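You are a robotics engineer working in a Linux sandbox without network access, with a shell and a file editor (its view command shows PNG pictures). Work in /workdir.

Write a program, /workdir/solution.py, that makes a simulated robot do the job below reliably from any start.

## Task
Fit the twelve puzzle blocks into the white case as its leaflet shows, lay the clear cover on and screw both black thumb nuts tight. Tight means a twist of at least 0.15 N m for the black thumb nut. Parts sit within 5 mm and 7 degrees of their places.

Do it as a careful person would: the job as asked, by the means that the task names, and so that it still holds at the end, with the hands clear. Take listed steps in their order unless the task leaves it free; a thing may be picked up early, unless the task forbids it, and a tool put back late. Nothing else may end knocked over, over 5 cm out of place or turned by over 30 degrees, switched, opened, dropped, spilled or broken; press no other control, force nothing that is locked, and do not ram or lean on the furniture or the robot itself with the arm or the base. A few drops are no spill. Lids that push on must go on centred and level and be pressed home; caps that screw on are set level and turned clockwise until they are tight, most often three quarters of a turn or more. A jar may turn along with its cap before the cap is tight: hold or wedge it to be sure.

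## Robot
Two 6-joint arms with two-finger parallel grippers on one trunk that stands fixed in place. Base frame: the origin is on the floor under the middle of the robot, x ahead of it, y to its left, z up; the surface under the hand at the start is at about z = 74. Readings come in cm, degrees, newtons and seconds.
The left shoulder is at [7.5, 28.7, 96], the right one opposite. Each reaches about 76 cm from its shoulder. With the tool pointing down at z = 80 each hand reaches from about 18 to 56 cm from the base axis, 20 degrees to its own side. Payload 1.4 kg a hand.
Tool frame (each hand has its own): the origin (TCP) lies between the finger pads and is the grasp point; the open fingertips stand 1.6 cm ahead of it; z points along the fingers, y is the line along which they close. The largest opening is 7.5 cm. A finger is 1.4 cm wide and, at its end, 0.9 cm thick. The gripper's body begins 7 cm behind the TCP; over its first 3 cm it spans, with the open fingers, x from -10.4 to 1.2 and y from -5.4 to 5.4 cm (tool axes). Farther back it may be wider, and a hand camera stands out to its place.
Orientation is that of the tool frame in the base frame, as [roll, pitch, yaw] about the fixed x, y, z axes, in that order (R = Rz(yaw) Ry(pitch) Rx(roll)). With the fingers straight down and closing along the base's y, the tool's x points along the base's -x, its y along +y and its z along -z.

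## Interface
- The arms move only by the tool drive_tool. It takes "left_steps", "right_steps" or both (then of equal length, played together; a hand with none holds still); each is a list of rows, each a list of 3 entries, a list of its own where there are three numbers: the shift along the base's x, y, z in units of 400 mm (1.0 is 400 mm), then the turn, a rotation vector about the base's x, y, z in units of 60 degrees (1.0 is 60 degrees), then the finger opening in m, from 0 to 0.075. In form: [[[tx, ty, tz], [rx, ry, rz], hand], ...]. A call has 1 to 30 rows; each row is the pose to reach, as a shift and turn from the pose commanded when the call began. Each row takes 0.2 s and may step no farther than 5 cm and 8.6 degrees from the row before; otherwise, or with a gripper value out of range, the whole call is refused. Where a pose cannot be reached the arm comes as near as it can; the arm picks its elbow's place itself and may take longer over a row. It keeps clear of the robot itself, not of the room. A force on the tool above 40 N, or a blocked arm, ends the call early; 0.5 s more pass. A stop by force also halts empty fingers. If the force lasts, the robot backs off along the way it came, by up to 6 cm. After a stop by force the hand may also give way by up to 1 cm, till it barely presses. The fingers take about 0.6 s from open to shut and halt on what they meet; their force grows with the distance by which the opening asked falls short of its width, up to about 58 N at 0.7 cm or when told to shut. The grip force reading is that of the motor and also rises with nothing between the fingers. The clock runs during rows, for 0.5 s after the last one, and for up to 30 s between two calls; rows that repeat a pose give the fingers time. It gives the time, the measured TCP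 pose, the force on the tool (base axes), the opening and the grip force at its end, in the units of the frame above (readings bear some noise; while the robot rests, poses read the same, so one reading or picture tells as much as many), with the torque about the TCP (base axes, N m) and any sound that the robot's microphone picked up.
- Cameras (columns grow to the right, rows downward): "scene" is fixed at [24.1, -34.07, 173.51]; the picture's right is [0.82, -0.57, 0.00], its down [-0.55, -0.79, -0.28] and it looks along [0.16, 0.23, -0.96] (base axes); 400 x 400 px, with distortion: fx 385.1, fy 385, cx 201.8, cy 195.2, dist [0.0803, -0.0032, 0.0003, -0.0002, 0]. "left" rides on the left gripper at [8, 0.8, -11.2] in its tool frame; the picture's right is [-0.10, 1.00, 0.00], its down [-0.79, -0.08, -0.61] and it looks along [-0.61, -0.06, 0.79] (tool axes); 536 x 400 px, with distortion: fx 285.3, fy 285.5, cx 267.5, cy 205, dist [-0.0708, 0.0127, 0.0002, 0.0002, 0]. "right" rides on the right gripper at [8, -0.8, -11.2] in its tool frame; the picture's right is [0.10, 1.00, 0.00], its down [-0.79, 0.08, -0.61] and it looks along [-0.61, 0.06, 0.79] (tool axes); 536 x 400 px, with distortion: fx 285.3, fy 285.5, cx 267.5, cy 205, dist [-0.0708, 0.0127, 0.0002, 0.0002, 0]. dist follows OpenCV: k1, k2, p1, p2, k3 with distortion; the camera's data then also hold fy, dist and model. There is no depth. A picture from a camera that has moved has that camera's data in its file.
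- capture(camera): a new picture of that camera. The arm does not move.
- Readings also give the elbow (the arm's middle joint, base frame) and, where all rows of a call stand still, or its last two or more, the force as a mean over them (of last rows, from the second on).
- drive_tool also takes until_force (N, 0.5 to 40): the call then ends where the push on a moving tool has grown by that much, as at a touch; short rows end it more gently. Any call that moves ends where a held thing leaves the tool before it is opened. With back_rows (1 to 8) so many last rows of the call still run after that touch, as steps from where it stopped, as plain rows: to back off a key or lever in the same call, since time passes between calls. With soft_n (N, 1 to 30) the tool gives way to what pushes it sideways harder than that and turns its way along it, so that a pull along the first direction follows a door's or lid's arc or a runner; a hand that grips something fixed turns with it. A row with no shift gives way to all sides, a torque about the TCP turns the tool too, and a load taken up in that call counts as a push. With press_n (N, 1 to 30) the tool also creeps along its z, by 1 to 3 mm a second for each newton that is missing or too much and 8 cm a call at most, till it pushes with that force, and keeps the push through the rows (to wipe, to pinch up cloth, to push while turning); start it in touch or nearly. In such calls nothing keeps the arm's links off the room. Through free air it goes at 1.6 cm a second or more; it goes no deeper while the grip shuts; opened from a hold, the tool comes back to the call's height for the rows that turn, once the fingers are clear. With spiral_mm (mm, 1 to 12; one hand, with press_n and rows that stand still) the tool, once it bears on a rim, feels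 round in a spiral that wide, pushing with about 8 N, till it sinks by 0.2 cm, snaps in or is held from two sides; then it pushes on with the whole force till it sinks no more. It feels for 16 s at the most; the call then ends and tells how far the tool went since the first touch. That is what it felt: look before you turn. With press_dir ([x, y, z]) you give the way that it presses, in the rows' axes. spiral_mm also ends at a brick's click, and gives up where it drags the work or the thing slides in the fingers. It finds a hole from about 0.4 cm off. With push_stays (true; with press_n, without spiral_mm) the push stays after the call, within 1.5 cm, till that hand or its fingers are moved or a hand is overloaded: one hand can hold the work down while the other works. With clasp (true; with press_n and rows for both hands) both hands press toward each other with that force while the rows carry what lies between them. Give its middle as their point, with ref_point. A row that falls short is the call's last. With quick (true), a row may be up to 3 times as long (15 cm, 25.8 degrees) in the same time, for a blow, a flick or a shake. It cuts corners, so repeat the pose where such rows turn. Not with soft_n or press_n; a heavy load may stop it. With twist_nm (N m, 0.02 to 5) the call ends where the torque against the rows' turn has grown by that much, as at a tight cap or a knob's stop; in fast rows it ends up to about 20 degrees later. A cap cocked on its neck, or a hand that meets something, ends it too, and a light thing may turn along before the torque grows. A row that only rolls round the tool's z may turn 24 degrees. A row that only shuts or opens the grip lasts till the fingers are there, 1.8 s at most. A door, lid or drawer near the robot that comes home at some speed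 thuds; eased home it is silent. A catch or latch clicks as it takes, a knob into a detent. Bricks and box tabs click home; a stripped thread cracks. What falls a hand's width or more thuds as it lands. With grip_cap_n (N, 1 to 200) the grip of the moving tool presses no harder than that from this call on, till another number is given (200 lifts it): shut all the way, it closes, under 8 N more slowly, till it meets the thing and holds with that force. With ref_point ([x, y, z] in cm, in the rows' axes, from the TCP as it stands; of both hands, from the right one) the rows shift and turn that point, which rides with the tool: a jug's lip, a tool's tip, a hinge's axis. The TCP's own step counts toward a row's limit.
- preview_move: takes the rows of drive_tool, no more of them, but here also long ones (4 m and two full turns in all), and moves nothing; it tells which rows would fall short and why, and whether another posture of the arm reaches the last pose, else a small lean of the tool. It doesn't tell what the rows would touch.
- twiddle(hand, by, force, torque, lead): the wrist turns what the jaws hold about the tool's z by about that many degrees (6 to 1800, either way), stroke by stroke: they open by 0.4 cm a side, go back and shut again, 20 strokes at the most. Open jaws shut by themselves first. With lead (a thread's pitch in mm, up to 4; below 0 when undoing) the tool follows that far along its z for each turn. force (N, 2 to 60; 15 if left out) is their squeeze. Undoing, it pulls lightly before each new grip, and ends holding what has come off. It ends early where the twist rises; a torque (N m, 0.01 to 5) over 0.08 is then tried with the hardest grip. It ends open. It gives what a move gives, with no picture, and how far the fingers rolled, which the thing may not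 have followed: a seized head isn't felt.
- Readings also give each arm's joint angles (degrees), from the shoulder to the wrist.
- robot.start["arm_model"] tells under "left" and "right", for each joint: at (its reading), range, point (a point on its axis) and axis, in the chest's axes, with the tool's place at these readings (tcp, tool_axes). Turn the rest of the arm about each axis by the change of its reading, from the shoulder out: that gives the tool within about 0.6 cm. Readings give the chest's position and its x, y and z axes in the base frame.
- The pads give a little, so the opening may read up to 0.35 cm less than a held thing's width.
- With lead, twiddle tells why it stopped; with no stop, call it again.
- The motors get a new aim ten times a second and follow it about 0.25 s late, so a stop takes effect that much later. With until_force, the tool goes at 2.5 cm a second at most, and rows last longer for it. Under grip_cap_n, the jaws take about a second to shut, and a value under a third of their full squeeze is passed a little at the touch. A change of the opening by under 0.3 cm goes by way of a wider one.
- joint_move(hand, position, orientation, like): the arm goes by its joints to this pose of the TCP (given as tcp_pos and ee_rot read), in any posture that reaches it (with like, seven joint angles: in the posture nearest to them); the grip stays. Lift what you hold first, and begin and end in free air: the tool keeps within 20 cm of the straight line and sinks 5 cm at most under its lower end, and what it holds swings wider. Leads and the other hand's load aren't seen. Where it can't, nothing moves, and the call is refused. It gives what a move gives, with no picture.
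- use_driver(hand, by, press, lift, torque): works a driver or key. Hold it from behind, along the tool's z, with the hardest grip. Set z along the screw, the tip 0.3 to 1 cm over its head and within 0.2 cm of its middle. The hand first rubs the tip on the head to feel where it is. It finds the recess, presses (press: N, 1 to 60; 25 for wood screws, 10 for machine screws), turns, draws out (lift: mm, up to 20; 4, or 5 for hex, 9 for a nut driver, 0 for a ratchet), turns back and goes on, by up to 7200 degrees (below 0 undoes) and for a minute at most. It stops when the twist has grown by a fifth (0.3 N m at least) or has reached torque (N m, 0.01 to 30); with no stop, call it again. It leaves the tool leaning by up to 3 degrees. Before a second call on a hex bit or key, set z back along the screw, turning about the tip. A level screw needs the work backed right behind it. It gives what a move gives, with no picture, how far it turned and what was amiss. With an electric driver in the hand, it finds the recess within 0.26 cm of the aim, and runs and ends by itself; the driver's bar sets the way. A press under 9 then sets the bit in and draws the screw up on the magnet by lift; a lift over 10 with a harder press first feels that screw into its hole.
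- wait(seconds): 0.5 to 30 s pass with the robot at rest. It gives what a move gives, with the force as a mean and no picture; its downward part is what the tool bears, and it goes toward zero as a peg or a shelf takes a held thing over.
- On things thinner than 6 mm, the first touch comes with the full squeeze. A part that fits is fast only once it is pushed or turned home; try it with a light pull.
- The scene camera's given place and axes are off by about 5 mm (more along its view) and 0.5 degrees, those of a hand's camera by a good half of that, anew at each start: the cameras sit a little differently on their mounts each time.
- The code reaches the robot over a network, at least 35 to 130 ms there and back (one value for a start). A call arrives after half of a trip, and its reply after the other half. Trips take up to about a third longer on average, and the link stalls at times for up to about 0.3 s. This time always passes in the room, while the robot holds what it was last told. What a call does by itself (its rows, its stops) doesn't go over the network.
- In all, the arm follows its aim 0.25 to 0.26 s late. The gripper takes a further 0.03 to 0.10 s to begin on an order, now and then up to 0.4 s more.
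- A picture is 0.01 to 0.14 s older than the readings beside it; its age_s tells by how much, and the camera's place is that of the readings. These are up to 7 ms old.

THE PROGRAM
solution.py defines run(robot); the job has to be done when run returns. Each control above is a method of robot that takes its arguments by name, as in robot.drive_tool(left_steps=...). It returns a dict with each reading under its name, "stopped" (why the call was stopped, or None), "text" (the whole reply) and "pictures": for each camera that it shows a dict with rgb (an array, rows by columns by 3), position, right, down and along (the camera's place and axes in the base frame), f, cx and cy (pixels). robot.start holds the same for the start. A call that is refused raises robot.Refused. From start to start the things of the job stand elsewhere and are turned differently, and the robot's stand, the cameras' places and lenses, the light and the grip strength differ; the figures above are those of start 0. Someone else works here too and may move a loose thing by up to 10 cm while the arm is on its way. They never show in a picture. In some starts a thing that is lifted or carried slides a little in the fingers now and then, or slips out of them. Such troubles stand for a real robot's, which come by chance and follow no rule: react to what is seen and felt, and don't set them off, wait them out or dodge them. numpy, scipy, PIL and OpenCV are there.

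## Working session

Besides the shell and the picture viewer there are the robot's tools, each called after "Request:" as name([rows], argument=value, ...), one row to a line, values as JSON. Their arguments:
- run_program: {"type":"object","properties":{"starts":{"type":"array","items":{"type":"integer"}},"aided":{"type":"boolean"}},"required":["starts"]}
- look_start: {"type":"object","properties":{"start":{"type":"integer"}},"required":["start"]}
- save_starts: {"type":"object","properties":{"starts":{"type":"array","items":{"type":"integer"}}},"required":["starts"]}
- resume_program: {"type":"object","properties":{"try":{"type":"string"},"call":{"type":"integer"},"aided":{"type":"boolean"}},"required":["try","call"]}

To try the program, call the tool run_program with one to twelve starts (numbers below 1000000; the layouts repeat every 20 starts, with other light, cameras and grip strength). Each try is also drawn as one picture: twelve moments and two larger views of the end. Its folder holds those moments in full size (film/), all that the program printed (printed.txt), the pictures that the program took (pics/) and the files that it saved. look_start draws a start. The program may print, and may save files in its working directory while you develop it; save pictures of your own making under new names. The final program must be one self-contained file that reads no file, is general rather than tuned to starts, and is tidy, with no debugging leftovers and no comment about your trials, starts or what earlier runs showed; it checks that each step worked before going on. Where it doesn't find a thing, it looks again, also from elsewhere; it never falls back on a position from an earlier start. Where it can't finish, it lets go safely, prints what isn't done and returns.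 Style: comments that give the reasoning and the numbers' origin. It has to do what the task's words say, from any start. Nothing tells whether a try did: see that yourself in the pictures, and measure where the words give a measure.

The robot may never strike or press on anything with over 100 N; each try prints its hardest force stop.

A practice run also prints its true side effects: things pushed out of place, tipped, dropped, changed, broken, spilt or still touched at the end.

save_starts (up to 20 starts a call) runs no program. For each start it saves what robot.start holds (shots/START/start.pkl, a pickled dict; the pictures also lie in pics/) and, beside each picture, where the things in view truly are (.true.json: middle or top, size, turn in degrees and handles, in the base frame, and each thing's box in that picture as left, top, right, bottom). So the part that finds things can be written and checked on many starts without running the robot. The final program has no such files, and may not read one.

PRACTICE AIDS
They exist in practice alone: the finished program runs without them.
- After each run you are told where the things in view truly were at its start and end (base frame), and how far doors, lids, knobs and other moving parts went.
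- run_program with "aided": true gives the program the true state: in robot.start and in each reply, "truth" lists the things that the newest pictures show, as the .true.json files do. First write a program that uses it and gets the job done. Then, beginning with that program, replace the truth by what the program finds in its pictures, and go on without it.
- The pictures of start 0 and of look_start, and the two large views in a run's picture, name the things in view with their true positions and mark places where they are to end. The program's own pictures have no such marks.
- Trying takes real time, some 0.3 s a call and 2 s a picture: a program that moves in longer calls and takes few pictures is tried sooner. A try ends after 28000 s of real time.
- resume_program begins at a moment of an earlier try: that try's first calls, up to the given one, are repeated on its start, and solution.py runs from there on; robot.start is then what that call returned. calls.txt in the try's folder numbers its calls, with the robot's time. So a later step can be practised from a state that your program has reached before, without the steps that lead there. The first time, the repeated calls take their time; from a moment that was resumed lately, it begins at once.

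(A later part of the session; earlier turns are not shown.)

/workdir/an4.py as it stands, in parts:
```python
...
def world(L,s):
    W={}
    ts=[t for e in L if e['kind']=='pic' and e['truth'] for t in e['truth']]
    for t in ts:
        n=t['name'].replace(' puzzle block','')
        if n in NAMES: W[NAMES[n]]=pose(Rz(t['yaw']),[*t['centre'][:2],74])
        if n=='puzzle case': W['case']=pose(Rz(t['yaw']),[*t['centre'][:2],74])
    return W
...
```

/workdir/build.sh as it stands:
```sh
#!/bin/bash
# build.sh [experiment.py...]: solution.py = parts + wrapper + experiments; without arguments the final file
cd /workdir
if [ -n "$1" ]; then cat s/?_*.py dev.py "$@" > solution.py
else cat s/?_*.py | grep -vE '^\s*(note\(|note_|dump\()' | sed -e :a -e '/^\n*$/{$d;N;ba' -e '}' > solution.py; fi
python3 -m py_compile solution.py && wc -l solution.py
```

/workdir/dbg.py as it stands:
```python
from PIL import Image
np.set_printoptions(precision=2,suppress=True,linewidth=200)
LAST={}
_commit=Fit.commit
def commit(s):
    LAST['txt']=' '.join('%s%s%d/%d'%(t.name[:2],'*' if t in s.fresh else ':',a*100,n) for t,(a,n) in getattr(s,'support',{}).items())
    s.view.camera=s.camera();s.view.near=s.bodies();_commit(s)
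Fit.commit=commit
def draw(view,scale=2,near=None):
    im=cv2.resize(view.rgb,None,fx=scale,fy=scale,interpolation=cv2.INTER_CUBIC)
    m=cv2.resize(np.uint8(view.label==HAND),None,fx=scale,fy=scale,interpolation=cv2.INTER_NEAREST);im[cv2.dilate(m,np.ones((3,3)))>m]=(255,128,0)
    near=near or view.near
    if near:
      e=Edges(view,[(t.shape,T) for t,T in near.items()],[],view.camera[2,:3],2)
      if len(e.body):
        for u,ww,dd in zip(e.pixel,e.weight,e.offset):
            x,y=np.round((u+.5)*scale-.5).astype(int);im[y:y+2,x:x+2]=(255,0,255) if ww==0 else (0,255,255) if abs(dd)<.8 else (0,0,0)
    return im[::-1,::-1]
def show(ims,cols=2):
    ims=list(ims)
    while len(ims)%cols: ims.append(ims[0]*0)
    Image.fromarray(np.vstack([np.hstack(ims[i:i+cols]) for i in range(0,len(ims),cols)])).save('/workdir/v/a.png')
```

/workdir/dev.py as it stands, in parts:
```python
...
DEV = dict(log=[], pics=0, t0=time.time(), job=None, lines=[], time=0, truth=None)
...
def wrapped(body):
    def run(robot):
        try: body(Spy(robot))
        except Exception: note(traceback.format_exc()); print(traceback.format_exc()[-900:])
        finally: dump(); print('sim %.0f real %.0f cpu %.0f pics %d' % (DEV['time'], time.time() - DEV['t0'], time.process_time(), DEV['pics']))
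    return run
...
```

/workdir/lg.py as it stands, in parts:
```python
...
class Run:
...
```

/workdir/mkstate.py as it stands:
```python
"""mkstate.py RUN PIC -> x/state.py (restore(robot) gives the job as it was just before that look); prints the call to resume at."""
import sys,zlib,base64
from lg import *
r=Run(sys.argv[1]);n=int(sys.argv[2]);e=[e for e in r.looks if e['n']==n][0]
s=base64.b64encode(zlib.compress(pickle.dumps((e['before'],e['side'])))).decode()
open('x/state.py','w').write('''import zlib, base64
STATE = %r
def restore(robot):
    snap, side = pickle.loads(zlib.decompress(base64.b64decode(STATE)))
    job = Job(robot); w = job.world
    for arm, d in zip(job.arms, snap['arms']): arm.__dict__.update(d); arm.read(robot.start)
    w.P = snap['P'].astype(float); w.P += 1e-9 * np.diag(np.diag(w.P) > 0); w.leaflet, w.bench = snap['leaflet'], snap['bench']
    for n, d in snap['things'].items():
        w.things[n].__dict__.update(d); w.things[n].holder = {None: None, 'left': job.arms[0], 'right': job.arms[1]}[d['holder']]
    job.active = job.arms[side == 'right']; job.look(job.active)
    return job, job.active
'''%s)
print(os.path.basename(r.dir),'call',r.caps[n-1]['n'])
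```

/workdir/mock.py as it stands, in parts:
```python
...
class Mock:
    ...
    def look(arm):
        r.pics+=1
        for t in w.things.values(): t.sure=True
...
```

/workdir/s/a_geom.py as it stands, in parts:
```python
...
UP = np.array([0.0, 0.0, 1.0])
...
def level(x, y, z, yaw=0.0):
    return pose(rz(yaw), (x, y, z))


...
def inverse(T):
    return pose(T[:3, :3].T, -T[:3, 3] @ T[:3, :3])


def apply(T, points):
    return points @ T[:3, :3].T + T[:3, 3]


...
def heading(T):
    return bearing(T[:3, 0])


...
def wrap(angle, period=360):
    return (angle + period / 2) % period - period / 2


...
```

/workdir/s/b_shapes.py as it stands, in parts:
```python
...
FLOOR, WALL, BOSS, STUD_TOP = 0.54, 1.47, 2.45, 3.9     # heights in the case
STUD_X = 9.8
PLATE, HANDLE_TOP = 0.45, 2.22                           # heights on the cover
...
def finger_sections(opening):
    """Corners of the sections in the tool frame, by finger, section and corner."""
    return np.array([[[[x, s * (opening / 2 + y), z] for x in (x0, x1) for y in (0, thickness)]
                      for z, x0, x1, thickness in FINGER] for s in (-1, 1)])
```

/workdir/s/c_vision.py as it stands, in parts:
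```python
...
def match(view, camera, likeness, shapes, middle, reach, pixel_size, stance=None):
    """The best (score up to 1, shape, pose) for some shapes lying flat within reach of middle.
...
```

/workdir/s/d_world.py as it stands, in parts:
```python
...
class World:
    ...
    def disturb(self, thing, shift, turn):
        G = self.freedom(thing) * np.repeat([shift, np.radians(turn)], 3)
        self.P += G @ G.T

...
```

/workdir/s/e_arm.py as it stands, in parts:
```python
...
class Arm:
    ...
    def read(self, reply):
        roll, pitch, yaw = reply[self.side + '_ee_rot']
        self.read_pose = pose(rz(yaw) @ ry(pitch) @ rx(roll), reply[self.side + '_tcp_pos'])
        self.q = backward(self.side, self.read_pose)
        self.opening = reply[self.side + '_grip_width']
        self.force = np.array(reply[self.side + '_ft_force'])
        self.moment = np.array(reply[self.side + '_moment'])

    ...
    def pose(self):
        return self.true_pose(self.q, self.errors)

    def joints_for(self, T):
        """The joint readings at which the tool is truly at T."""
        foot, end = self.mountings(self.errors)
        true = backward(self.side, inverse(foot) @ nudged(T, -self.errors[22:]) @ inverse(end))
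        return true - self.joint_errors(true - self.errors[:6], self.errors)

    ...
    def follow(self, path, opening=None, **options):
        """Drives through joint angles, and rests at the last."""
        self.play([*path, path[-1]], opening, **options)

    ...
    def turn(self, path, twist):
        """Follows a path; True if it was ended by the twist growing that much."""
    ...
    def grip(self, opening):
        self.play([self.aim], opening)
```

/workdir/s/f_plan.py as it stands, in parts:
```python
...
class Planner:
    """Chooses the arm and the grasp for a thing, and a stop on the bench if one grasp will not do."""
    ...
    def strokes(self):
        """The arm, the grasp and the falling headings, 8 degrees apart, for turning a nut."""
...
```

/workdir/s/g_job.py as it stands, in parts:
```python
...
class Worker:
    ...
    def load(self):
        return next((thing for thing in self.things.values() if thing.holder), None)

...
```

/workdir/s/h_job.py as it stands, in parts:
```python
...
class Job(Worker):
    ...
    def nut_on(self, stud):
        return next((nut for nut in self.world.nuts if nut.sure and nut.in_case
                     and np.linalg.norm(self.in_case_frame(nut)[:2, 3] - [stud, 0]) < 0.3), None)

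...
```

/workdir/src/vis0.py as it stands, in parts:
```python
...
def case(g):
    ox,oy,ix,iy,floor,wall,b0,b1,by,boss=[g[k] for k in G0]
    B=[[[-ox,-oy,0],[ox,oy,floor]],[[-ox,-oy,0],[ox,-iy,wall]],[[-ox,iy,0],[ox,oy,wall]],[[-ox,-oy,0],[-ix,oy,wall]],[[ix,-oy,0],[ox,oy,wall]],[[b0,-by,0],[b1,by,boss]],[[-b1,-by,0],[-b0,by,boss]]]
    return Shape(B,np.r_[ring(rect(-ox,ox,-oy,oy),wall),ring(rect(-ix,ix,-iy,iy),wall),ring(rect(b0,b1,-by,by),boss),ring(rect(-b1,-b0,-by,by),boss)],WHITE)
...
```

```bash
cd /workdir; cat s/f_plan.py
```

```text
# ------------------------------------------------------------------------------------ planning

def hand_points(opening):
    """Points over the hand in the tool frame, each with the room that it needs round it.

    The fingers are taken 1.4 cm wide and 0.7 cm thick at least, which is what they feel like.
    From 1 cm above the tip, their sloping backs catch on things 1.1 cm sooner than it looks.
    """
    points = []
    for z in TIP, 1.25, 0.9, 0.55, 0.1, -0.4, -1, -2, -3, -4, -5, -6:
        back, thickness = (np.interp(-z, -FINGER[:, 0], FINGER[:, i]) for i in (1, 3))
        back = min(back - 1.2 * (z < 0.6), -0.7)
        for x in np.linspace(back, 0.7, 7 if -1 < z < 0.6 else 4):
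            points += [[x, s * (opening / 2 + y), z, 0.15 * max(0, -z - 1)]
                       for s in (-1, 1) for y in (0, max(thickness, 0.7))]
    palm = grid(np.linspace(-10.4, 1.2, 5), np.linspace(-5.4, 5.4, 5), [-7, -10], [0.7])
    # The camera's housing was felt out against the bench; it is given 0.8 cm more.
    camera = [[8.5, -1.5, -12.3, 2.5], [8.5, 1.5, -12.3, 2.5], [4, 0, -13, 3]]
    motor = [[-4.4, 0, -13, 5.5], [-4.4, 0, -17, 5.5]]
    return np.vstack([points, palm.reshape(-1, 4), camera, motor])


HAND_SHUT = hand_points(0)
HAND_GROWTH = hand_points(1) - HAND_SHUT


PARKED_HAND = Shape(BLACK, [[[-11, -6, -30], [11, 6, 2]]])
# The robot keeps its hands off its own trunk: mostly behind x = 9, and never ahead of x = 15.
TRUNK = Shape(WHITE, [[[-20, -40, 0], [9, 40, 22]]])


def parking(arm, bench):
    """Out of the other arm's way. The rack leaves less room on the left than there is on the right."""
    y = -38 if arm.side == 'right' else 24 if bench is None else np.clip(bench[1, 3] + 35, 24, 42)
    return pose(rz(bearing([22, y] - SHOULDERS[arm.side][:2])) @ DOWN, (22, y, 97))


class Obstacles:
    """Everything that an arm has to keep clear of, but for some things."""

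    def __init__(self, world, arm, without=()):
        other = world.arms[arm is world.arms[0]]
        self.bodies = world.fixtures() + world.solids(without) + [
            (PARKED_HAND, parking(other, world.bench)), (TRUNK, level(0, 0, TABLE))]
        self.inverses = [inverse(T) for _, T in self.bodies]
        self.middles = np.array([T[:3, 3] for _, T in self.bodies])
        self.radii = np.array([shape.radius + np.abs([shape.low[2], shape.high[2]]).max()
                               for shape, _ in self.bodies])

    def room(self, points, needed=0, most=2.0):
        """The least distance from some points to any obstacle, up to most."""
        needed = np.broadcast_to(needed, len(points))
        near = np.linalg.norm(points[:, None] - self.middles, axis=2) - needed[:, None] \
            < self.radii + most
        for i in np.nonzero(near.any(0))[0]:
            local = apply(self.inverses[i], points[near[:, i]])
            most = min(most, (self.bodies[i][0].distances(local) - needed[near[:, i]]).min())
        return most

    def clearance(self, arm, q, tool, opening, load=None):
        """Room left round an arm in a pose. A load is a set of points in the tool frame."""
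        hand = HAND_SHUT + opening * HAND_GROWTH
        elbow, pitch, yaw = joint_points(arm.side, q + arm.errors[:6])
        points = np.vstack([apply(tool, hand[:, :3]), np.linspace(elbow, pitch, 5), yaw])
        needed = np.r_[hand[:, 3], [5.0] * 6]
        if load is not None:
            points, needed = np.vstack([points, apply(tool, load)]), np.r_[needed, np.zeros(len(load))]
        return min(self.room(points, needed), (points[:, 2] - needed).min() - TABLE)

    def lowest(self, arm, tool, opening):
        """How far above a tool pose the fingers have to stay, to open without touching anything."""
        q, height = backward(arm.side, tool), 0
        while height < 3:
            lack = 0.08 - self.clearance(arm, q, shifted(tool, height * UP), opening)
            if lack < 0.005:
                break
            height += max(lack, 0.1)
        return height

    def route(self, arm, goal, opening, load):
        """Joint readings for a way to a tool pose that keeps 1.5 cm of room, or None.

        Ways are grown from both ends till they meet: first up, then back, and then at random.
        """
        points = None if load is None else apply(load.local, surface_points(load.shape))
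        ends = [(arm.q, arm.pose), (arm.joints_for(goal), goal)]
        # Near either end the room can be no more than it is there.
        rooms = [self.clearance(arm, q, T, opening, points) - 0.15 for q, T in ends]

        def free(q):
            T = arm.true_pose(q, arm.errors)
            needed = min(1.5, *(room + 0.1 * distance(T, end) for room, (_, end) in zip(rooms, ends)))
            return self.clearance(arm, q, T, opening, points) >= needed

        def passable(a, b):
            checks = np.linspace(a, b, 2 * len(joint_line(arm.side, a, b)))[1:]
            return all(map(free, [*checks[3::5], *checks]))

        def straightened(corners):
            path = []
            while len(corners) > 1:
                k = next((k for k in range(len(corners) - 1, 1, -1) if passable(corners[0], corners[k])), 1)
                path += joint_line(arm.side, corners[0], corners[k])
                corners = corners[k:]
            return path

        if joint_margin(ends[1][0]) < 1 or rooms[1] < -0.4:
            return None
        if passable(arm.q, ends[1][0]):
            return joint_line(arm.side, arm.q, ends[1][0])
        trees, random = [[[q]] for q, _ in ends], np.random.default_rng(int(abs(arm.q.sum()) * 1e3))
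        for k in range(800):
            tree, other = trees[k % 2], trees[1 - k % 2]
            way = tree[-1 if k < 10 else random.integers(len(tree))]
            T = arm.true_pose(way[-1], arm.errors)
            back = unit((SHOULDERS[arm.side] - T[:3, 3]) * [1, 1, 0])
            step = np.r_[2.5 * UP if k < 4 else 5 * back if k < 10 else 2 * back + UP, 0, 0, 0]
            q = arm.joints_for(nudged(T, step + (k >= 10) * random.normal(0, [3, 3, 2, 0.1, 0.1, 0.4])))
            if joint_margin(q) > 2 and passable(way[-1], q):
                tree.append(way + [q])
                for rest in sorted(other, key=lambda rest: np.linalg.norm(rest[-1] - q))[:3]:
                    if passable(q, rest[-1]):
                        return straightened((tree[-1] + rest[::-1])[::-1 if k % 2 else 1])
        return None


class Grasp:
    """A way to hold a thing: the tool's pose in the thing's frame, and the width between the pads."""

    def __init__(self, shape, middle, width, yaw, tilt, depth, cost):
        R = rz(yaw) @ ry(-tilt) @ DOWN
        # The pads are to meet the thing round that middle, with their lowest corner at that depth.
        corner = R @ [0.57 * np.sign(tilt), 0, TIP]
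        sideways = (R @ [-0.15, 0, TIP - 0.3])[:2]
        self.tool = pose(R, [*(middle - sideways), shape.high[2] - depth - corner[2]])
        self.width, self.yaw, self.tilt, self.depth = width, yaw, tilt, depth
        self.cost = cost + (tilt / 25) ** 2
        self.opening, self.release = min(width + 1.4, 7.5), width + 0.5

    def holds(self, opening):
        """The pads give, so the opening reads up to 0.35 cm under the width."""
        return self.width - 0.6 < opening < self.width + 0.3

    def clears(self, block):
        return all(block.distances(apply(self.tool, (HAND_SHUT + w * HAND_GROWTH)[:, :3])).min() > 0.12
                   for w in (self.width + 0.3, self.opening))


TILTS = (0, 12, -12, -24, 22, 32, 42, 52)       # leaning the fingers outward adds 20 cm of reach


def bite(tilt):
    """How deep the fingers go down a block: little, as they cannot follow it into a full case."""
    return np.clip(0.7 + (abs(tilt) - 12) / 60, 0.7, 1.2)


def block_grasps(block):
    """Grasps across every straight run of cells."""
    for yaw in 0, 90, 180, 270:
        turn = rz(yaw)[:2, :2]
        cells = np.round(block.cells @ turn, 2)         # x along the pads, y from pad to pad
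        runs = set()
        for x, y in cells:
            line = set(cells[cells[:, 0] == x, 1])
            low = high = y
            while round(low - CELL, 2) in line:
                low = round(low - CELL, 2)
            while round(high + CELL, 2) in line:
                high = round(high + CELL, 2)
            runs.add((x, low, high))
        for x, low, high in sorted(runs):
            width = high - low + CELL - 0.1
            for shift, tilt in itertools.product((0, -0.3, 0.3), TILTS if width < 7 else ()):
                off_centre = abs(x + shift - cells[:, 0].mean())
                yield Grasp(block, turn @ [x + shift, (low + high) / 2], width, yaw, tilt, bite(tilt),
                            0.25 * off_centre ** 2 + abs(shift) + 0.3 * (width > 6))


@functools.cache
def grasps_for(shape):
    if isinstance(shape, Block):
        return [grasp for grasp in block_grasps(shape) if grasp.clears(shape)]
    if shape is NUT:
        return [Grasp(NUT, np.zeros(2), NUT_WIDTH, yaw, tilt, 0.9, 0)
                for yaw in range(0, 360, 15) for tilt in TILTS]
    return [Grasp(COVER, np.zeros(2), 4.4 if yaw % 180 else 1.4, yaw, tilt, 1.4, 0)
            for yaw in (0, 90, 180, 270) for tilt in TILTS]


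def righting_grasps(block, T):
    """Grasps by which the hand can swing a toppled block a quarter turn toward upright."""
    if lean(T) > 125:
        # Overturned, it is taken from its underside, with the hand leaning well over.
        grasps = [copy.copy(grasp) for grasp in grasps_for(block) if not -20 < grasp.tilt < 40]
        for grasp in grasps:
            grasp.tool = pose(np.diag([1, 1, -1]), BLOCK_HEIGHT * UP) @ grasp.tool @ np.diag([1, -1, 1, 1])
        return grasps
    # On a side, it is taken across its thickness, down to the middle of a highest cell.
    along = unit(np.cross(T[2, :3], UP))
    standing = np.c_[along, -UP, np.cross(UP, along)]
    cells = np.c_[block.cells, np.full(5, BLOCK_HEIGHT / 2)]
    heights, grasps = cells @ standing[:, 2], []
    for cell, yaw, tilt in itertools.product(cells[heights > heights.max() - 0.4], (0, 180), TILTS):
        grasp = Grasp(block, np.zeros(2), BLOCK_HEIGHT, yaw, tilt, 1.1, abs((cell - cells.mean(0)) @ along) / 4)
        grasp.tool = pose(standing, cell - 0.9 * standing[:, 2]) @ grasp.tool
        grasps.append(grasp)
    return grasps


def joint_strain(q):
    """What speaks against a posture. A nearly straight elbow has no reach left to correct with."""
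    if joint_margin(q) < 3 or q[2] < 29:
        return np.inf
    return (max(0, 20 - joint_margin(q)) / 12) ** 2 + (max(0, 43 - q[2]) / 6) ** 2


def strain(arm, tool, rearmost=15.5):
    """What speaks against working at a tool pose and above it; infinite if it is out of reach."""
    rear = (apply(tool, HAND_SHUT[:, :3])[:, 0] - HAND_SHUT[:, 3]).min()
    return (max(joint_strain(arm.joints_for(shifted(tool, up * UP))) for up in (0, 4.5))
            + (max(0, rearmost - rear) / 2) ** 2)


def least_strain(arm, tool):
    """A quick guess at the strain that errs on the low side."""
    return joint_strain(arm.joints_for(tool))


def cheapest(options, guess, cost, limit=np.inf):
    """The least cost under a limit and its option, or (limit, None). Guesses must be low."""
    best = None
    for bound, option in sorted(((guess(*option), option) for option in options), key=lambda pair: pair[0]):
        if bound >= limit:
            break
        found = cost(*option)
        if found < limit:
            limit, best = found, option
    return limit, best


def leaving(thing, spot, room=0.1):
    """The tool's pose for leaving a held thing at a spot on the bench.

    One that was taken askew is levelled only as far as the hand stays off the bench. It then falls flat.
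    """
    tool, hand = spot @ inverse(thing.local), HAND_SHUT + (thing.holder.opening + 0.8) * HAND_GROWTH
    lowest = np.vstack([apply(thing.local, thing.shape.corners), hand[hand[:, 2] > 0, :3]])
    hand[:, 3] += np.where(hand[:, 2] < -6.5, room, 0.1)
    while (apply(tool, hand[:, :3])[:, 2] - hand[:, 3]).min() < TABLE and lean(tool) < 170:
        tool = nudged(tool, np.r_[0, 0, 0, 0.03 * unit(np.cross(UP, tool[:3, 2]))])
        tool = shifted(tool, (TABLE + 0.15 - apply(tool, lowest)[:, 2].min()) * UP)
    return tool


def drawn_back(tool):
    """Clear of a thing that rests on the lower finger, with too little rise to tip it back up."""
    return shifted(tool, tool[:3, 2] * [-3, -3, -1])


class Planner:
    """Chooses the arm and the grasp for a thing, and a stop on the bench if one grasp will not do."""

    def __init__(self, world, thing, failed=(), without=()):
        self.world, self.thing, self.failed = world, thing, failed
        self.obstacles = {arm: Obstacles(world, arm, [thing, *without]) for arm in world.arms}
        grasps = righting_grasps(thing.shape, thing.pose) if thing.toppled else grasps_for(thing.shape)
        self.holds = list(itertools.product(world.arms, grasps))

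    @staticmethod
    def guess(arm, grasp, T):
        return grasp.cost / 2 + least_strain(arm, T @ grasp.tool)

    def on_bench(self, arm, grasp, T):
        """Cost of taking or leaving the thing at a pose."""
        tool = T @ grasp.tool
        room = self.obstacles[arm].clearance(arm, backward(arm.side, tool), tool, grasp.opening)
        if room < 0.2:
            return np.inf
        return (grasp.cost / 2 + strain(arm, tool) + (max(0, 0.7 - room) / 0.4) ** 2
                + self.distrust(arm, grasp))

    def distrust(self, arm, grasp):
        """Holds like those that led to trouble are tried last."""
        return sum(0.7 + 0.7 * (other.tilt == grasp.tilt) + (other is grasp)
                   for thing, hand, other in self.failed
                   if thing is self.thing and hand is arm and other.yaw == grasp.yaw)

    def in_case(self, arm, grasp, T):
        """Cost of leaving the thing at a pose. The less it has to drop, the better."""
        tool = T @ grasp.tool
        height = self.obstacles[arm].lowest(arm, tool, grasp.release)
        if height > 1.25:
            return np.inf
        # A leaning hand sees the case at a flat angle.
        return grasp.cost / 2 + strain(arm, tool) + 1.5 * height ** 2 + (max(grasp.tilt, 0) / 18) ** 2

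    def few_best(self, poses, cost):
        """(cost, arm, grasp) of the ten best holds that differ in arm, heading or tilt."""
        groups = {}
        for (arm, grasp), T in itertools.product(self.holds, poses):
            groups.setdefault((arm, grasp.yaw, grasp.tilt), []).append((arm, grasp, T))
        best = []
        for group in sorted(groups.values(), key=lambda group: group[0][1].tilt ** 2):
            found, option = cheapest(group, self.guess, cost, best[9][0] if len(best) > 9 else np.inf)
            if option:
                best = sorted(best + [(found, *option[:2])], key=lambda entry: entry[0])[:10]
        return best

    def room_at(self, T):
        """Room round the thing if it lay at a pose."""
        return self.obstacles[self.world.arms[0]].room(apply(T, footprint(self.thing.shape) + 0.6 * UP))

    def stops(self):
        """Free poses on the front part of the bench."""
        spots = grid(np.arange(-28, -6, 3), np.arange(-28, 29, 3.5), [0]).reshape(-1, 3)
        poses = [level(*spot, yaw) for spot in apply(self.world.bench, spots) for yaw in range(0, 360, 30)]
        return [T for T in poses if self.room_at(T) > 1]

    def next_move(self, goals):
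        """(arm, grasp, where to, whether that is a goal), or None if the thing cannot be taken."""
        here = self.thing.local
        least, move = cheapest(
            [(*hold, goal) for hold in self.holds for goal in goals],
            lambda arm, grasp, T: self.guess(arm, grasp, here) + self.guess(arm, grasp, T),
            lambda arm, grasp, T: self.on_bench(arm, grasp, here) + self.in_case(arm, grasp, T))
        if least < 3.5:
            return *move, True
        first, second = self.few_best([here], self.on_bench), self.few_best(goals, self.in_case)

        def via(T, cost):
            legs = [cheapest(holds, lambda known, arm, grasp: known + self.guess(arm, grasp, T),
                             lambda known, arm, grasp: known + cost(arm, grasp, T))
                    for holds in (first, second)]
            # The first leg needs no precision, so it counts for less. Where no second leg is to
            # be had, a stop near the case is still a step forward.
            return (2 + 0.5 * legs[0][0] + min(legs[1][0], 50 + distance(T, goals[0]))
                    + distance(T, here) / 100), legs[0][1]

        _, stop = cheapest([(T,) for T in self.stops()], lambda T: via(T, self.guess)[0],
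                           lambda T: via(T, self.on_bench)[0] - 0.3, least)
        if stop:
            return *via(stop[0], self.on_bench)[1][1:], stop[0], False
        return move and (*move, True)

    def any_hold(self, T):
        """(arm, grasp) to take the thing with if it lay at a pose, or None."""
        return cheapest(self.holds, lambda *hold: self.guess(*hold, T),
                        lambda *hold: self.on_bench(*hold, T))[1]

    def any_drag(self):
        """(arm, tool pose, shift) to draw a block along with the shut fingertips, or None.

        They bear on the far edge of a cell: any nearer, and the bench's friction would tip it over.
        """
        block, here = self.thing.shape, self.thing.local
        if not isinstance(block, Block) or self.thing.in_case:
            return None
        cells, options = apply(here, np.c_[block.cells, np.full(5, BLOCK_HEIGHT - 0.7)]), []
        for arm, turn, tilt, length, cell in itertools.product(
                self.world.arms, (0, 15, -15, 30, -30, 60, -60, 90, -90), (12, 32, 40, 44, 48, 52),
                (3.5, 7), cells):
            yaw = bearing(cell - SHOULDERS[arm.side]) + turn
            R, ahead = tool_at(0, 0, 0, yaw, tilt)[:3, :3], rz(yaw)[:, 0]
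            options.append((arm, pose(R, cell + 1.1 * ahead - R @ [0.57, 0, TIP]), -length * ahead))

        def guess(arm, tool, way):
            off_centre = (tool[:3, 3] - cells.mean(0)) @ tool[:3, 1]
            return (least_strain(arm, tool) + off_centre ** 2 / 2 + ((180 - lean(tool)) / 35) ** 2
                    + 5 / np.linalg.norm(way))

        def cost(arm, tool, way):
            end = shifted(here, way)
            for share in 1, 0.5, 0:
                T = shifted(tool, share * way)
                if (self.obstacles[arm].clearance(arm, backward(arm.side, T), T, 0) < 0.15
                        or share and self.room_at(shifted(here, share * way)) < 0.2):
                    return np.inf
            if end[0, 3] < self.world.bench[0, 3] - 30:
                return np.inf
            # Where no one drag is enough, the one that brings it nearest is a step forward.
            hold = self.any_hold(end)
            return (guess(arm, tool, way) + strain(arm, tool) / 2 + strain(arm, shifted(tool, way)) / 2
                    + (min(self.on_bench(*hold, end), 10) / 2 if hold else
                       np.linalg.norm(end[:3, 3] - SHOULDERS[arm.side])))

        return cheapest(options, guess, cost)[1]

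    def resting_place(self, arm, shun=None):
        """A free pose on the bench for the thing as an arm is holding it, away from another thing."""
        thing, origin = self.thing, level(0, 0, TABLE)
        # A hand that lies low finds more places if it stays above the height of the other blocks.
        holds = [inverse(origin) @ leaving(thing, origin, room) for room in (0.1, BLOCK_HEIGHT + 0.4)]

        def guess(tool):
            return (least_strain(arm, tool) + distance(tool, arm.pose) / 20
                    + angle_between(tool, arm.pose) / 120 + lean(tool @ thing.local) / 5)

        def cost(tool):
            room = min(self.obstacles[arm].clearance(arm, backward(arm.side, T), T, arm.opening + 0.8)
                       for T in (tool, drawn_back(tool), shifted(tool, 3.8 * UP)))
            if room < -0.1:
                return np.inf
            return guess(tool) + strain(arm, drawn_back(tool), 18) + 3 * max(0, 0.5 - room) ** 0.5

        _, best = cheapest([(T @ hold,) for T in self.stops() for hold in holds
                            if not shun or distance(T, shun.local) > 22], guess, cost)
        if best is None:
            raise Trouble('there is no place to put down the %s' % thing.name)
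        return best[0] @ thing.local

    def strokes(self):
        """The arm, the grasp and the falling headings, 8 degrees apart, for turning a nut."""
        options = []
        for arm, tilt in itertools.product(self.world.arms, (0, 8, 16)):
            grasp = Grasp(NUT, np.zeros(2), NUT_WIDTH, 0, tilt, 0.9, 0)
            middle = self.thing.local[:3, 3]
            yaws = bearing(middle - SHOULDERS[arm.side]) + np.arange(96, -97, -8)
            costs = np.array([self.on_bench(arm, grasp, level(*middle, yaw)) for yaw in yaws])
            for n, first in itertools.product((21, 16, 11, 8), range(len(yaws))):
                if first + n <= len(yaws):
                    options.append((costs[first:first + n].max() + 42 / n + tilt / 10,
                                    arm, grasp, yaws[first:first + n]))
        cost, *best = min(options, key=lambda option: option[0])
        if cost == np.inf:
            raise Trouble('the %s cannot be turned where it is' % self.thing.name)
        return best
```

```bash
cd /workdir; ls shots/0/pics; python3 -c "
import json,glob
f=glob.glob('shots/0/pics/*scene*.true.json')[0]
d=json.load(open(f))
for t in (d if isinstance(d,list) else d['things']): 
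    if 'nut' in str(t) or 'cover' in str(t) or 'case' in str(t): print(t)
"; cat x/e9.py | head -50; cat runs/027_start53/printed.txt; ls runs | tail -20
```

```text
000_left.json
000_left.png
000_left.true.json
000_right.json
000_right.png
000_right.true.json
000_scene.json
000_scene.png
000_scene.true.json
{'name': 'puzzle case', 'centre': [42.4, -3.0, 75.9], 'size': [22.0, 11.1, 3.9], 'yaw': -90.0, 'tilt': 0, 'foot_top_z': [74.0, 77.9], 'box': [158, 131, 226, 207]}
{'name': 'window cover', 'centre': [56.5, -6.0, 75.1], 'size': [22.0, 10.8, 2.2], 'yaw': -90.0, 'tilt': 0, 'foot_top_z': [74.0, 76.2], 'box': [207, 115, 283, 177]}
{'name': 'black thumb nut', 'centre': [33.6, 10.8, 74.7], 'size': [2.6, 2.6, 1.5], 'yaw': 175.0, 'tilt': 0, 'foot_top_z': [74.0, 75.5], 'box': [138, 145, 148, 155]}
{'name': 'black thumb nut', 'centre': [59.9, 19.2, 74.7], 'size': [2.6, 2.6, 1.5], 'yaw': -135.0, 'tilt': 0, 'foot_top_z': [74.0, 75.5], 'box': [199, 76, 208, 85]}
def body(robot):
    job = Job(robot); job.survey()
    for thing in job.things.values(): job.persist(lambda: job.find(thing) or True, 2)
    for k in ORDER:
        t = job.things[k]
        if min(np.linalg.norm((t.local[:3, 3] - s)[:2]) for s in SHOULDERS.values()) > 63:
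            job.persist(lambda: job.fit_block(t), 5)
    job.park()
run = wrapped(body)
Held up, as the right arm did not get there (stopped in row 11 (right hand): the held thing left the tool; the commanded pose is now the measured one).
sim 1663 real 2149 cpu 248 pics 270
024_start56
025_start2
025_start55
025_start56
025_start6
026_start1
026_start6
026_start7
027_start45
027_start48
027_start53
027_start57
027_start64
027_start69
027_start72
027_start74
027_start75
027_start76
027_start78
027_start79
```

```bash
cd /workdir; python3 - <<'E'
from lg import *
r=Run('027_53')
for e in r.calls:
    if 795<=e['n']<=816 and e['name']!='capture':
        o=e['o'];print(e['n'],len(e['kw'].get('left_steps',[])),e['kw'].get('twist_nm'),o['left_tcp_pos'],o['left_ee_rot'],o['left_ft_force'],o['left_moment'],o['left_grip_width'],o['left_grip_force'],o['stopped'])
print([e for e in r.calls if e['n']==803][0]['o']['text'])
E
```

```text
795 4 None [43.06, 17.75, 78.17] [-179.2, 2.0, -103.2] [-2.3, 1.8, 11.6] [0.17, 0.0, -0.05] 2.41 58.1 None
796 21 0.25 [43.07, 17.57, 78.41] [178.2, -0.4, 98.9] [-2.3, -0.7, 10.9] [-0.14, -0.15, 0.07] 2.42 58.3 None
797 2 None [43.05, 17.63, 78.54] [178.2, -0.3, 98.9] [-0.5, -1.4, 1.8] [0.1, -0.17, -0.04] 2.42 57.7 None
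798 1 None [42.79, 17.62, 78.53] [178.6, -0.6, 98.9] [-0.4, -2.0, 1.7] [-0.01, -0.01, 0.0] 3.92 0.1 None
799 21 None [43.12, 17.68, 78.29] [-179.2, 2.3, -103.1] [0.2, -1.3, -0.5] [-0.04, 0.01, -0.03] 3.92 0.1 None
801 1 None [43.08, 17.77, 78.29] [-179.2, 2.2, -103.0] [0.4, -1.1, -0.4] [0.11, 0.21, 0.02] 2.44 58.0 None
802 4 None [43.09, 17.73, 78.13] [-179.2, 2.0, -103.0] [-2.9, 1.8, 10.8] [0.17, 0.09, 0.0] 2.44 57.6 None
803 21 0.25 [42.75, 16.87, 78.3] [179.4, 1.3, -162.9] [0.2, -0.6, 0.3] [-0.14, -0.17, -0.05] 2.44 58.0 stopped in row 9 (left hand): the torque grew by the amount asked; the commanded pose is now the measured one
804 2 None [42.78, 17.04, 78.3] [179.6, 1.7, -162.8] [2.4, -3.5, 1.3] [0.49, 0.2, 0.03] 2.44 57.9 None
805 1 None [42.96, 17.06, 78.29] [-179.6, 1.7, -161.8] [-0.1, -0.7, 1.3] [0.0, 0.04, 0.0] 3.92 0.1 None
806 9 None [43.06, 17.79, 78.25] [-179.2, 1.9, -102.7] [0.2, -0.4, 0.5] [0.02, -0.04, -0.03] 3.94 0.1 None
808 1 None [42.94, 17.78, 78.27] [-179.1, 1.8, -102.1] [1.0, -0.7, -0.2] [0.04, 0.11, 0.0] 2.4 58.3 None
809 4 None [42.96, 17.67, 78.1] [-178.9, 1.8, -104.9] [-1.5, 0.4, 9.9] [0.15, 0.32, 0.04] 2.4 58.2 None
810 20 0.3 [42.98, 17.55, 78.23] [-179.2, 1.4, -107.3] [-0.1, -0.4, 1.2] [0.08, -0.32, -0.11] 2.4 58.2 stopped in row 3 (left hand): the torque grew by the amount asked; the commanded pose is now the measured one
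811 2 None [42.97, 17.65, 78.25] [-178.9, 1.7, -106.9] [1.6, -0.4, 0.6] [0.06, 0.27, -0.06] 2.38 57.9 None
812 1 None [43.16, 17.66, 78.3] [-178.1, 2.2, -106.8] [1.0, -0.3, 1.1] [0.0, 0.03, 0.02] 4.01 0.1 None
813 2 None [42.93, 17.24, 78.34] [-178.6, 2.1, -105.4] [1.7, 0.2, -0.2] [0.0, 0.03, 0.01] 4.01 0.1 None
815 8 None [42.81, 17.36, 82.39] [-179.0, 2.2, -104.7] [1.2, -0.6, -1.0] [0.03, -0.01, -0.01] 4.01 0.1 None
816 16 None [22.52, 42.19, 96.71] [177.1, 1.3, -147.2] [0.5, 0.8, 0.9] [0.0, -0.02, 0.01] 4.01 0.1 None
time: 1642.6
left_tcp_pos: [42.75, 16.87, 78.3]
left_ee_rot: [179.4, 1.3, -162.9]
left_ft_force: [0.2, -0.6, 0.3]
left_moment: [-0.14, -0.17, -0.05]
left_grip_width: 2.44
left_grip_force: 58.0
left_joint angles: [16.6, 44.2, 0.0, 89.3, 45.7, 91.2, 33.7]
left_elbow: [25.52, 24.13, 114.99]
right_tcp_pos: [21.83, -37.71, 96.73]
right_ee_rot: [178.8, -0.1, 157.7]
right_ft_force: [0.5, -0.1, 0.4]
right_moment: [-0.01, 0.01, 0.0]
right_grip_width: 3.93
right_grip_force: 0.1
right_joint angles: [-26.1, -11.2, 0.0, 117.6, 73.8, 88.8, -3.8]
right_elbow: [3.37, -28.67, 122.03]
left joints allow a turn about the tool's z of: [160.0, -80.0]
chest position: [0.01, -0.0, 96.01]
chest axes: [[1.0, 0.0, 0.0], [0.0, 1.0, 0.0], [0.0, 0.0, 1.0]]
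stopped in row 9 (left hand): the torque grew by the amount asked; the commanded pose is now the measured one
```

```bash
cd /workdir; export OMP_NUM_THREADS=1; python3 mkstate.py 027_53 270; cat > x/nut.py <<'E'
def tr(tag):
    out = []
    for t in DEV['truth'] or []:
        if any(k in t['name'] for k in ('nut', 'cover', 'case')): out.append('%s %s y%.1f t%s %s' % (t['name'][-4:], t['centre'], t['yaw'], t['tilt'], t['foot_top_z']))
    print(tag, ' | '.join(out))
def body(robot):
    job, arm = restore(robot)
    tr('start')
    nut = job.nut_on(-STUD_X)
    _, grasp, yaws = Planner(job.world, nut).strokes()
    hold = grasp.tool
    def tool(yaw, hold, down=0.0):
        return level(*nut.local[:3, 3] - down * UP, yaw) @ hold
    def arc(yaws, hold, down=0.0):
        return [arm.joints_for(tool(yaw, hold, down)) for yaw in yaws]
    for twist, down in (0.15, 2), (0.2, 2), (0.3, 3), (0.3, 3), (0.4, 4):
        arm.follow(arc([yaws[0]], hold)); job.look(arm); tr('before')
        arm.grip(0)
        held = inverse(level(*nut.local[:3, 3], yaws[0])) @ arm.pose
        held = pose(hold[:3, :3], held[:3, 3])
        arm.follow([arm.joints_for(tool(yaws[0], held, down * k / 3)) for k in (1, 2, 3)])
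        f = arm.force; p0 = arm.pose
        stopped = arm.turn(arc(np.arange(yaws[0], yaws[0] - 60, -2)[1:], held, down), twist)
        reached = yaws[0] + wrap(heading(arm.pose @ inverse(held)) - yaws[0] + 90) - 90
        print(twist, down, f, stopped, 'turned %.1f' % (yaws[0] - reached), arm.moment, (arm.pose - p0)[:3, 3])
        arm.follow(arc([reached], held))
        arm.grip(grasp.opening)
        job.world.disturb(job.case, 0.1, 1.5)
        job.look(arm); tr('after')
run = wrapped(body)
E
./build.sh x/state.py x/nut.py
```

```text
027_start53 call 814
2487 solution.py
```

Request:
resume_program(try="027_start53", call=814, aided=true)

```text
start 53: the program ran to its end; ended at 1753 s after 43 calls; force stops 0; side effects: pz elbow is still touched; pz nut1 is still touched; picture: runs/028_start53/film.png
truly, at the start (base frame, cm): puzzle case middle [41.5, 9.0, 75.9], turned -90.0 degrees; straight puzzle block middle [55.5, 41.6, 74.9], turned -101.0 degrees; squat puzzle block middle [38.5, 39.3, 74.9], turned 168.0 degrees; branched puzzle block middle [57.0, -6.0, 74.9], turned -82.0 degrees; corner puzzle block middle [70.7, -18.7, 74.9], turned 105.0 degrees; elbow puzzle block middle [63.1, -17.1, 74.9], turned 98.0 degrees; cross puzzle block middle [46.5, 36.9, 74.9], turned -42.0 degrees; forked puzzle block middle [53.8, -14.8, 74.9], turned 157.0 degrees; zigzag puzzle block middle [44.1, 26.3, 74.9], turned -69.0 degrees; arch puzzle block middle [46.3, -14.4, 74.9], turned 56.0 degrees; hammer puzzle block middle [52.0, 27.0, 74.9], turned 178.0 degrees; stair puzzle block middle [38.8, -9.6, 74.9], turned -116.0 degrees; stepped puzzle block middle [38.7, -22.4, 74.9], turned -179.0 degrees; window cover middle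 [56.5, 10.8, 75.1], turned -89.0 degrees; black thumb nut middle [37.9, 27.4, 74.7], turned 4.0 degrees; black thumb nut middle [67.5, 35.7, 74.7], turned -107.0 degrees
truly, at the end (base frame, cm): puzzle case middle [34.5, 3.2, 75.9], turned -107.0 degrees; straight puzzle block middle [37.4, 9.9, 75.4], turned -107.0 degrees; squat puzzle block middle [38.3, 7.3, 75.4], turned -107.0 degrees; branched puzzle block middle [37.6, 2.5, 75.4], turned -107.0 degrees; corner puzzle block middle [34.6, -2.5, 75.4], turned -103.0 degrees; elbow puzzle block middle [18.1, -33.0, 91.4], turned -55.0 degrees; cross puzzle block middle [36.0, 5.4, 75.4], turned -15.0 degrees; forked puzzle block middle [55.4, -15.1, 74.9], turned 170.0 degrees; zigzag puzzle block middle [44.7, 1.4, 74.9], turned -49.0 degrees; arch puzzle block middle [46.3, -14.4, 74.9], turned 56.0 degrees; hammer puzzle block middle [33.7, 9.0, 75.4], turned -108.0 degrees; stair puzzle block middle [43.3, 2.7, 77.0], turned -108.0 degrees; stepped puzzle block middle [38.7, -22.4, 74.9], turned 180.0 degrees; window cover middle [53.5, 6.4, 75.1], turned 80.0 degrees; black thumb nut middle [39.3, -19.3, 75.2], turned -98.0 degrees; black thumb nut middle [40.5, 14.7, 75.0], turned -142.0 degrees
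nut [45.7, 17.4, 74.7] y-38.0 t0 [74.0, 75.5]
before case [37.3, 5.8, 75.9] y-108.0 t0 [74.0, 77.9] | over [53.5, 6.4, 75.1] y80.0 t0 [74.0, 76.2] |  nut [39.3, -19.3, 75.2] y-98.0 t90 [73.4, 77.1] |  nut [45.7, 17.4, 74.7] y-38.0 t0 [74.0, 75.5]
0.15 2 [-12.1   0.4  32.3] True turned 156.6 [-0.07  0.01 -0.06] [-0.17  0.04  0.59]
after case [34.6, 3.9, 75.9] y-105.0 t0 [74.0, 77.9] | over [53.5, 6.4, 75.1] y80.0 t0 [74.0, 76.2] |  nut [39.3, -19.3, 75.2] y-98.0 t90 [73.4, 77.1] |  nut [42.4, 15.8, 74.7] y-40.0 t0 [74.0, 75.5]
before case [34.5, 3.2, 75.9] y-107.0 t0 [74.0, 77.9] | over [53.5, 6.4, 75.1] y80.0 t0 [74.0, 76.2] |  nut [39.3, -19.3, 75.2] y-98.0 t90 [73.4, 77.1] |  nut [42.7, 16.1, 74.7] y-32.0 t0 [74.0, 75.5]
0.2 2 [-0.9  1.4  8.1] False turned 57.4 [-0.02  0.05  0.05] [ 0.14 -0.08 -0.02]
after case [34.5, 3.2, 75.9] y-107.0 t0 [74.0, 77.9] | over [53.5, 6.4, 75.1] y80.0 t0 [74.0, 76.2] |  nut [39.3, -19.3, 75.2] y-98.0 t90 [73.4, 77.1] |  nut [42.2, 16.7, 74.7] y-87.0 t0 [74.0, 75.5]
before case [34.5, 3.2, 75.9] y-107.0 t0 [74.0, 77.9] | over [53.5, 6.4, 75.1] y80.0 t0 [74.0, 76.2] |  nut [39.3, -19.3, 75.2] y-98.0 t90 [73.4, 77.1] |  nut [42.2, 16.7, 74.7] y-87.0 t0 [74.0, 75.5]
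0.3 3 [1.4 2.1 8.8] False turned 57.9 [-0.03  0.03  0.03] [ 0.35 -0.83  0.05]
after case [34.5, 3.2, 75.9] y-107.0 t0 [74.0, 77.9] | over [53.5, 6.4, 75.1] y80.0 t0 [74.0, 76.2] |  nut [39.3, -19.3, 75.2] y-98.0 t90 [73.4, 77.1] |  nut [40.6, 16.7, 75.0] y-103.0 t41 [73.4, 76.7]
before case [34.5, 3.2, 75.9] y-107.0 t0 [74.0, 77.9] | over [53.5, 6.4, 75.1] y80.0 t0 [74.0, 76.2] |  nut [39.3, -19.3, 75.2] y-98.0 t90 [73.4, 77.1] |  nut [40.4, 16.2, 75.1] y-98.0 t43 [73.4, 76.7]
0.3 3 [-1.3  2.5 15. ] False turned 57.5 [-0.05  0.12  0.02] [ 0.55 -0.22 -0.04]
after case [34.5, 3.2, 75.9] y-107.0 t0 [74.0, 77.9] | over [53.5, 6.4, 75.1] y80.0 t0 [74.0, 76.2] |  nut [39.3, -19.3, 75.2] y-98.0 t90 [73.4, 77.1] |  nut [40.6, 15.0, 75.0] y-132.0 t42 [73.4, 76.7]
before case [34.5, 3.2, 75.9] y-107.0 t0 [74.0, 77.9] | over [53.5, 6.4, 75.1] y80.0 t0 [74.0, 76.2] |  nut [39.3, -19.3, 75.2] y-98.0 t90 [73.4, 77.1] |  nut [40.6, 15.0, 75.0] y-132.0 t42 [73.4, 76.7]
0.4 4 [-3.9  2.3 18.9] False turned 57.5 [-0.08  0.21  0.13] [ 0.6  -0.14 -0.06]
after case [34.5, 3.2, 75.9] y-107.0 t0 [74.0, 77.9] | over [53.5, 6.4, 75.1] y80.0 t0 [74.0, 76.2] |  nut [39.3, -19.3, 75.2] y-98.0 t90 [73.4, 77.1] |  nut [40.5, 14.7, 75.0] y-142.0 t42 [73.4, 76.7]
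sim 1753 real 1350 cpu 26 pics 13
```

```bash
cd /workdir; export OMP_NUM_THREADS=1; cat > t36.py <<'E'
from lg import *
import re
for name in sys.argv[1:]:
    r=Run(name);pics=[]
    for l in open(r.dir+'/notes.txt'):
        m=re.match(r' *[\d.]+ #(\d+) p(\d+) stroke (\d+) height (\S+) turned (\S+) (\w+)',l)
        if m: pics.append((int(m[1]),int(m[2]),int(m[3]),float(m[4]),int(m[5]),m[6]))
    out=''
    for call,n,k,h,t,st in pics:
        if k==0: out+='\n'+name
        if k<10: continue
        e=[e for e in r.looks if e['n']==n][-1];w=r.world(e['after']);a=w.arms[e['side']=='right']
        zs=[]
        for c in call-2,call-1,call:
            a.read(r.calls[c-1]['o'])
            T=inverse(w.case.local)@a.pose
            zs.append(10*(apply(T,finger_sections(2.5)[:,0].reshape(-1,3))[:,2].min()-BOSS-PLATE))
        out+=' | %s h%.1f %d%s z %.1f %.1f %.1f'%(e['side'][0],h,t,'*' if st=='True' else '',*zs)
    print(out)
E
python3 t36.py 027_53 027_45 027_48 027_57 027_64 027_69 027_72 027_74 027_75 027_76 027_78 027_79
```

```text
027_53 | r h1.4 159 z 2.3 1.2 0.4 | r h0.7 84* z 1.7 0.9 1.2 | r h0.5 56 z 2.8 1.6 1.4 | r h0.3 159 z 3.4 2.5 1.6 | r h0.0 140* z 2.7 1.4 1.8 | r h-0.6 4* z 3.5 2.2 3.1
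027_53 | l h-0.1 159 z 2.5 1.0 0.3 | l h-0.6 159 z 1.9 0.5 -0.5 | l h-1.0 158 z 1.7 0.0 -0.6 | l h-1.5 60* z 1.1 -0.5 0.9 | l h-1.8 1* z 1.1 -0.5 0.7

027_45 | r h0.9 159 z 6.8 5.8 5.0 | r h0.4 159 z 6.4 5.6 4.3 | r h-0.0 159 z 5.3 4.4 3.4 | r h-0.5 122* z 5.8 4.9 4.9 | r h-0.9 2* z 3.3 2.6 3.3
027_45 | r h1.2 159 z 3.7 2.8 2.0 | r h0.7 159 z 4.4 3.5 2.3 | r h0.3 159 z 3.5 2.6 1.7 | r h-0.3 122* z 3.9 2.6 2.9 | r h-0.5 3* z 1.9 0.6 1.9

027_48 | r h1.2 159 z 4.8 3.7 2.4 | r h0.8 159 z 5.0 3.9 2.8 | r h0.4 159 z 3.6 2.3 1.3 | r h0.0 121* z 3.3 2.1 2.2 | r h-0.3 4* z 3.4 1.9 3.0
027_48 | l h1.2 160 z 5.8 4.5 3.9 | l h0.7 160 z 6.0 4.9 4.3 | l h0.2 159 z 5.0 4.1 3.5 | l h-0.1 116* z 4.6 3.3 3.9 | l h-0.5 3* z 2.9 1.4 2.6

027_57 | r h0.7 160 z 5.7 3.9 3.2 | r h0.3 159 z 4.9 3.3 1.8 | r h-0.1 159 z 3.9 2.1 1.0 | r h-0.6 113* z 4.2 2.4 2.9 | r h-0.9 4* z 2.4 0.6 2.2
027_57 | l h1.1 159 z 5.7 4.5 3.4 | l h0.7 159 z 5.8 4.0 3.5 | l h0.3 159 z 4.7 3.2 2.7 | l h-0.1 120* z 4.8 3.2 4.2 | l h-0.5 3* z 2.4 0.8 2.3

027_64 | r h1.4 159 z 6.0 5.3 4.5 | r h1.0 159 z 4.7 4.1 3.0 | r h0.7 159 z 5.7 5.1 3.8 | r h0.2 120* z 4.6 4.0 3.7 | r h0.0 3* z 3.7 2.9 3.6
027_64 | l h0.4 159 z 4.4 3.1 2.2 | l h-0.0 159 z 4.1 2.7 1.9 | l h-0.5 159 z 4.0 2.5 1.4 | l h-0.9 122* z 3.5 1.8 2.6 | l h-1.2 3* z 2.0 0.4 1.9

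027_69 | r h1.2 159 z 6.3 5.8 4.8 | r h0.8 159 z 6.1 5.7 4.6 | r h0.3 159 z 5.8 4.8 3.8 | r h-0.1 126* z 5.0 4.1 4.2 | r h-0.4 3* z 3.7 3.0 3.4
027_69 | l h0.6 159 z 5.5 3.9 3.1 | l h0.1 159 z 2.7 0.9 0.2 | l h-0.3 159 z 3.9 2.3 1.5 | l h-0.7 122* z 4.3 2.6 3.2 | l h-0.9 4* z 3.3 1.6 2.9

027_72 | r h0.7 159 z 3.9 2.7 1.8 | r h0.3 159 z 3.8 2.3 1.4 | r h-0.2 159 z 3.8 2.7 2.1 | r h-0.6 118* z 4.1 2.9 3.1 | r h-0.9 9* z 2.5 1.4 2.2
027_72 | l h0.6 159 z 5.2 3.7 3.2 | l h0.2 159 z 4.8 3.5 2.7 | l h-0.3 159 z 5.3 3.5 2.9 | l h-0.7 121* z 5.4 4.1 4.5 | l h-1.0 3* z 2.4 0.8 2.2

027_74 | r h1.6 159 z 5.3 4.4 3.7 | r h1.2 159 z 4.6 3.6 2.8 | r h0.8 159 z 4.4 3.8 2.8 | r h0.3 123* z 4.6 3.7 3.6 | r h0.0 3* z 4.1 3.2 3.8
027_74 | l h1.4 159 z 6.4 5.4 4.7 | l h0.9 159 z 6.1 5.3 4.6 | l h0.5 159 z 5.6 5.0 4.2 | l h0.1 123* z 5.5 4.5 4.8 | l h-0.2 2* z 3.7 2.9 3.6

027_75 | r h1.4 158 z 3.9 2.6 2.0 | r h0.9 158 z 3.3 2.2 1.8 | r h0.5 159 z 2.5 1.6 1.3 | r h0.0 124* z 2.7 1.3 2.2 | r h-0.3 4* z 1.4 -0.2 1.3
027_75 | l h1.5 160 z 4.9 3.6 2.5 | l h1.1 159 z 4.7 3.4 2.8 | l h0.7 160 z 3.7 2.6 2.1 | l h0.2 118* z 3.3 1.8 2.6 | l h-0.1 4* z 4.7 3.5 4.7

027_76 | r h0.8 159 z 5.1 3.6 2.9 | r h0.3 159 z 4.0 2.3 1.4 | r h-0.1 159 z 4.5 3.0 2.3 | r h-0.6 123* z 2.9 1.8 2.0 | r h-0.8 4* z 1.3 0.1 1.4
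027_76 | l h0.5 159 z 4.9 4.7 3.5 | l h-0.0 159 z 4.3 3.9 2.8 | l h-0.5 159 z 4.6 3.9 3.4 | l h-0.9 124* z 4.0 3.5 3.4 | l h-1.3 4* z 2.0 1.4 1.4

027_78 | r h1.5 159 z 6.6 5.3 4.7 | r h1.0 159 z 5.9 4.7 3.8 | r h0.6 159 z 5.8 4.5 3.8 | r h0.1 121* z 4.8 3.6 4.1 | r h-0.5 3* z 4.3 2.9 4.2
027_78 | l h0.9 159 z 3.2 1.3 0.4 | l h0.5 158 z 3.0 0.8 0.3 | l h0.0 158 z 2.3 -0.2 -0.5 | l h-0.5 123* z 2.8 0.2 1.6 | l h-0.8 4* z 3.0 0.9 2.5

027_79 | r h1.6 159 z 7.1 5.8 4.8 | r h1.2 159 z 6.9 5.4 4.3 | r h0.8 159 z 5.3 4.1 2.9 | r h0.3 120* z 5.3 4.3 4.1 | r h-0.0 3* z 4.4 3.4 4.5
027_79 | r h1.6 158 z 4.3 3.4 2.3 | r h1.1 158 z 5.0 3.9 2.7 | r h0.7 158 z 3.7 2.7 1.3 | r h0.4 126* z 3.9 2.9 2.6 | r h0.1 2* z 3.0 1.7 3.3
```

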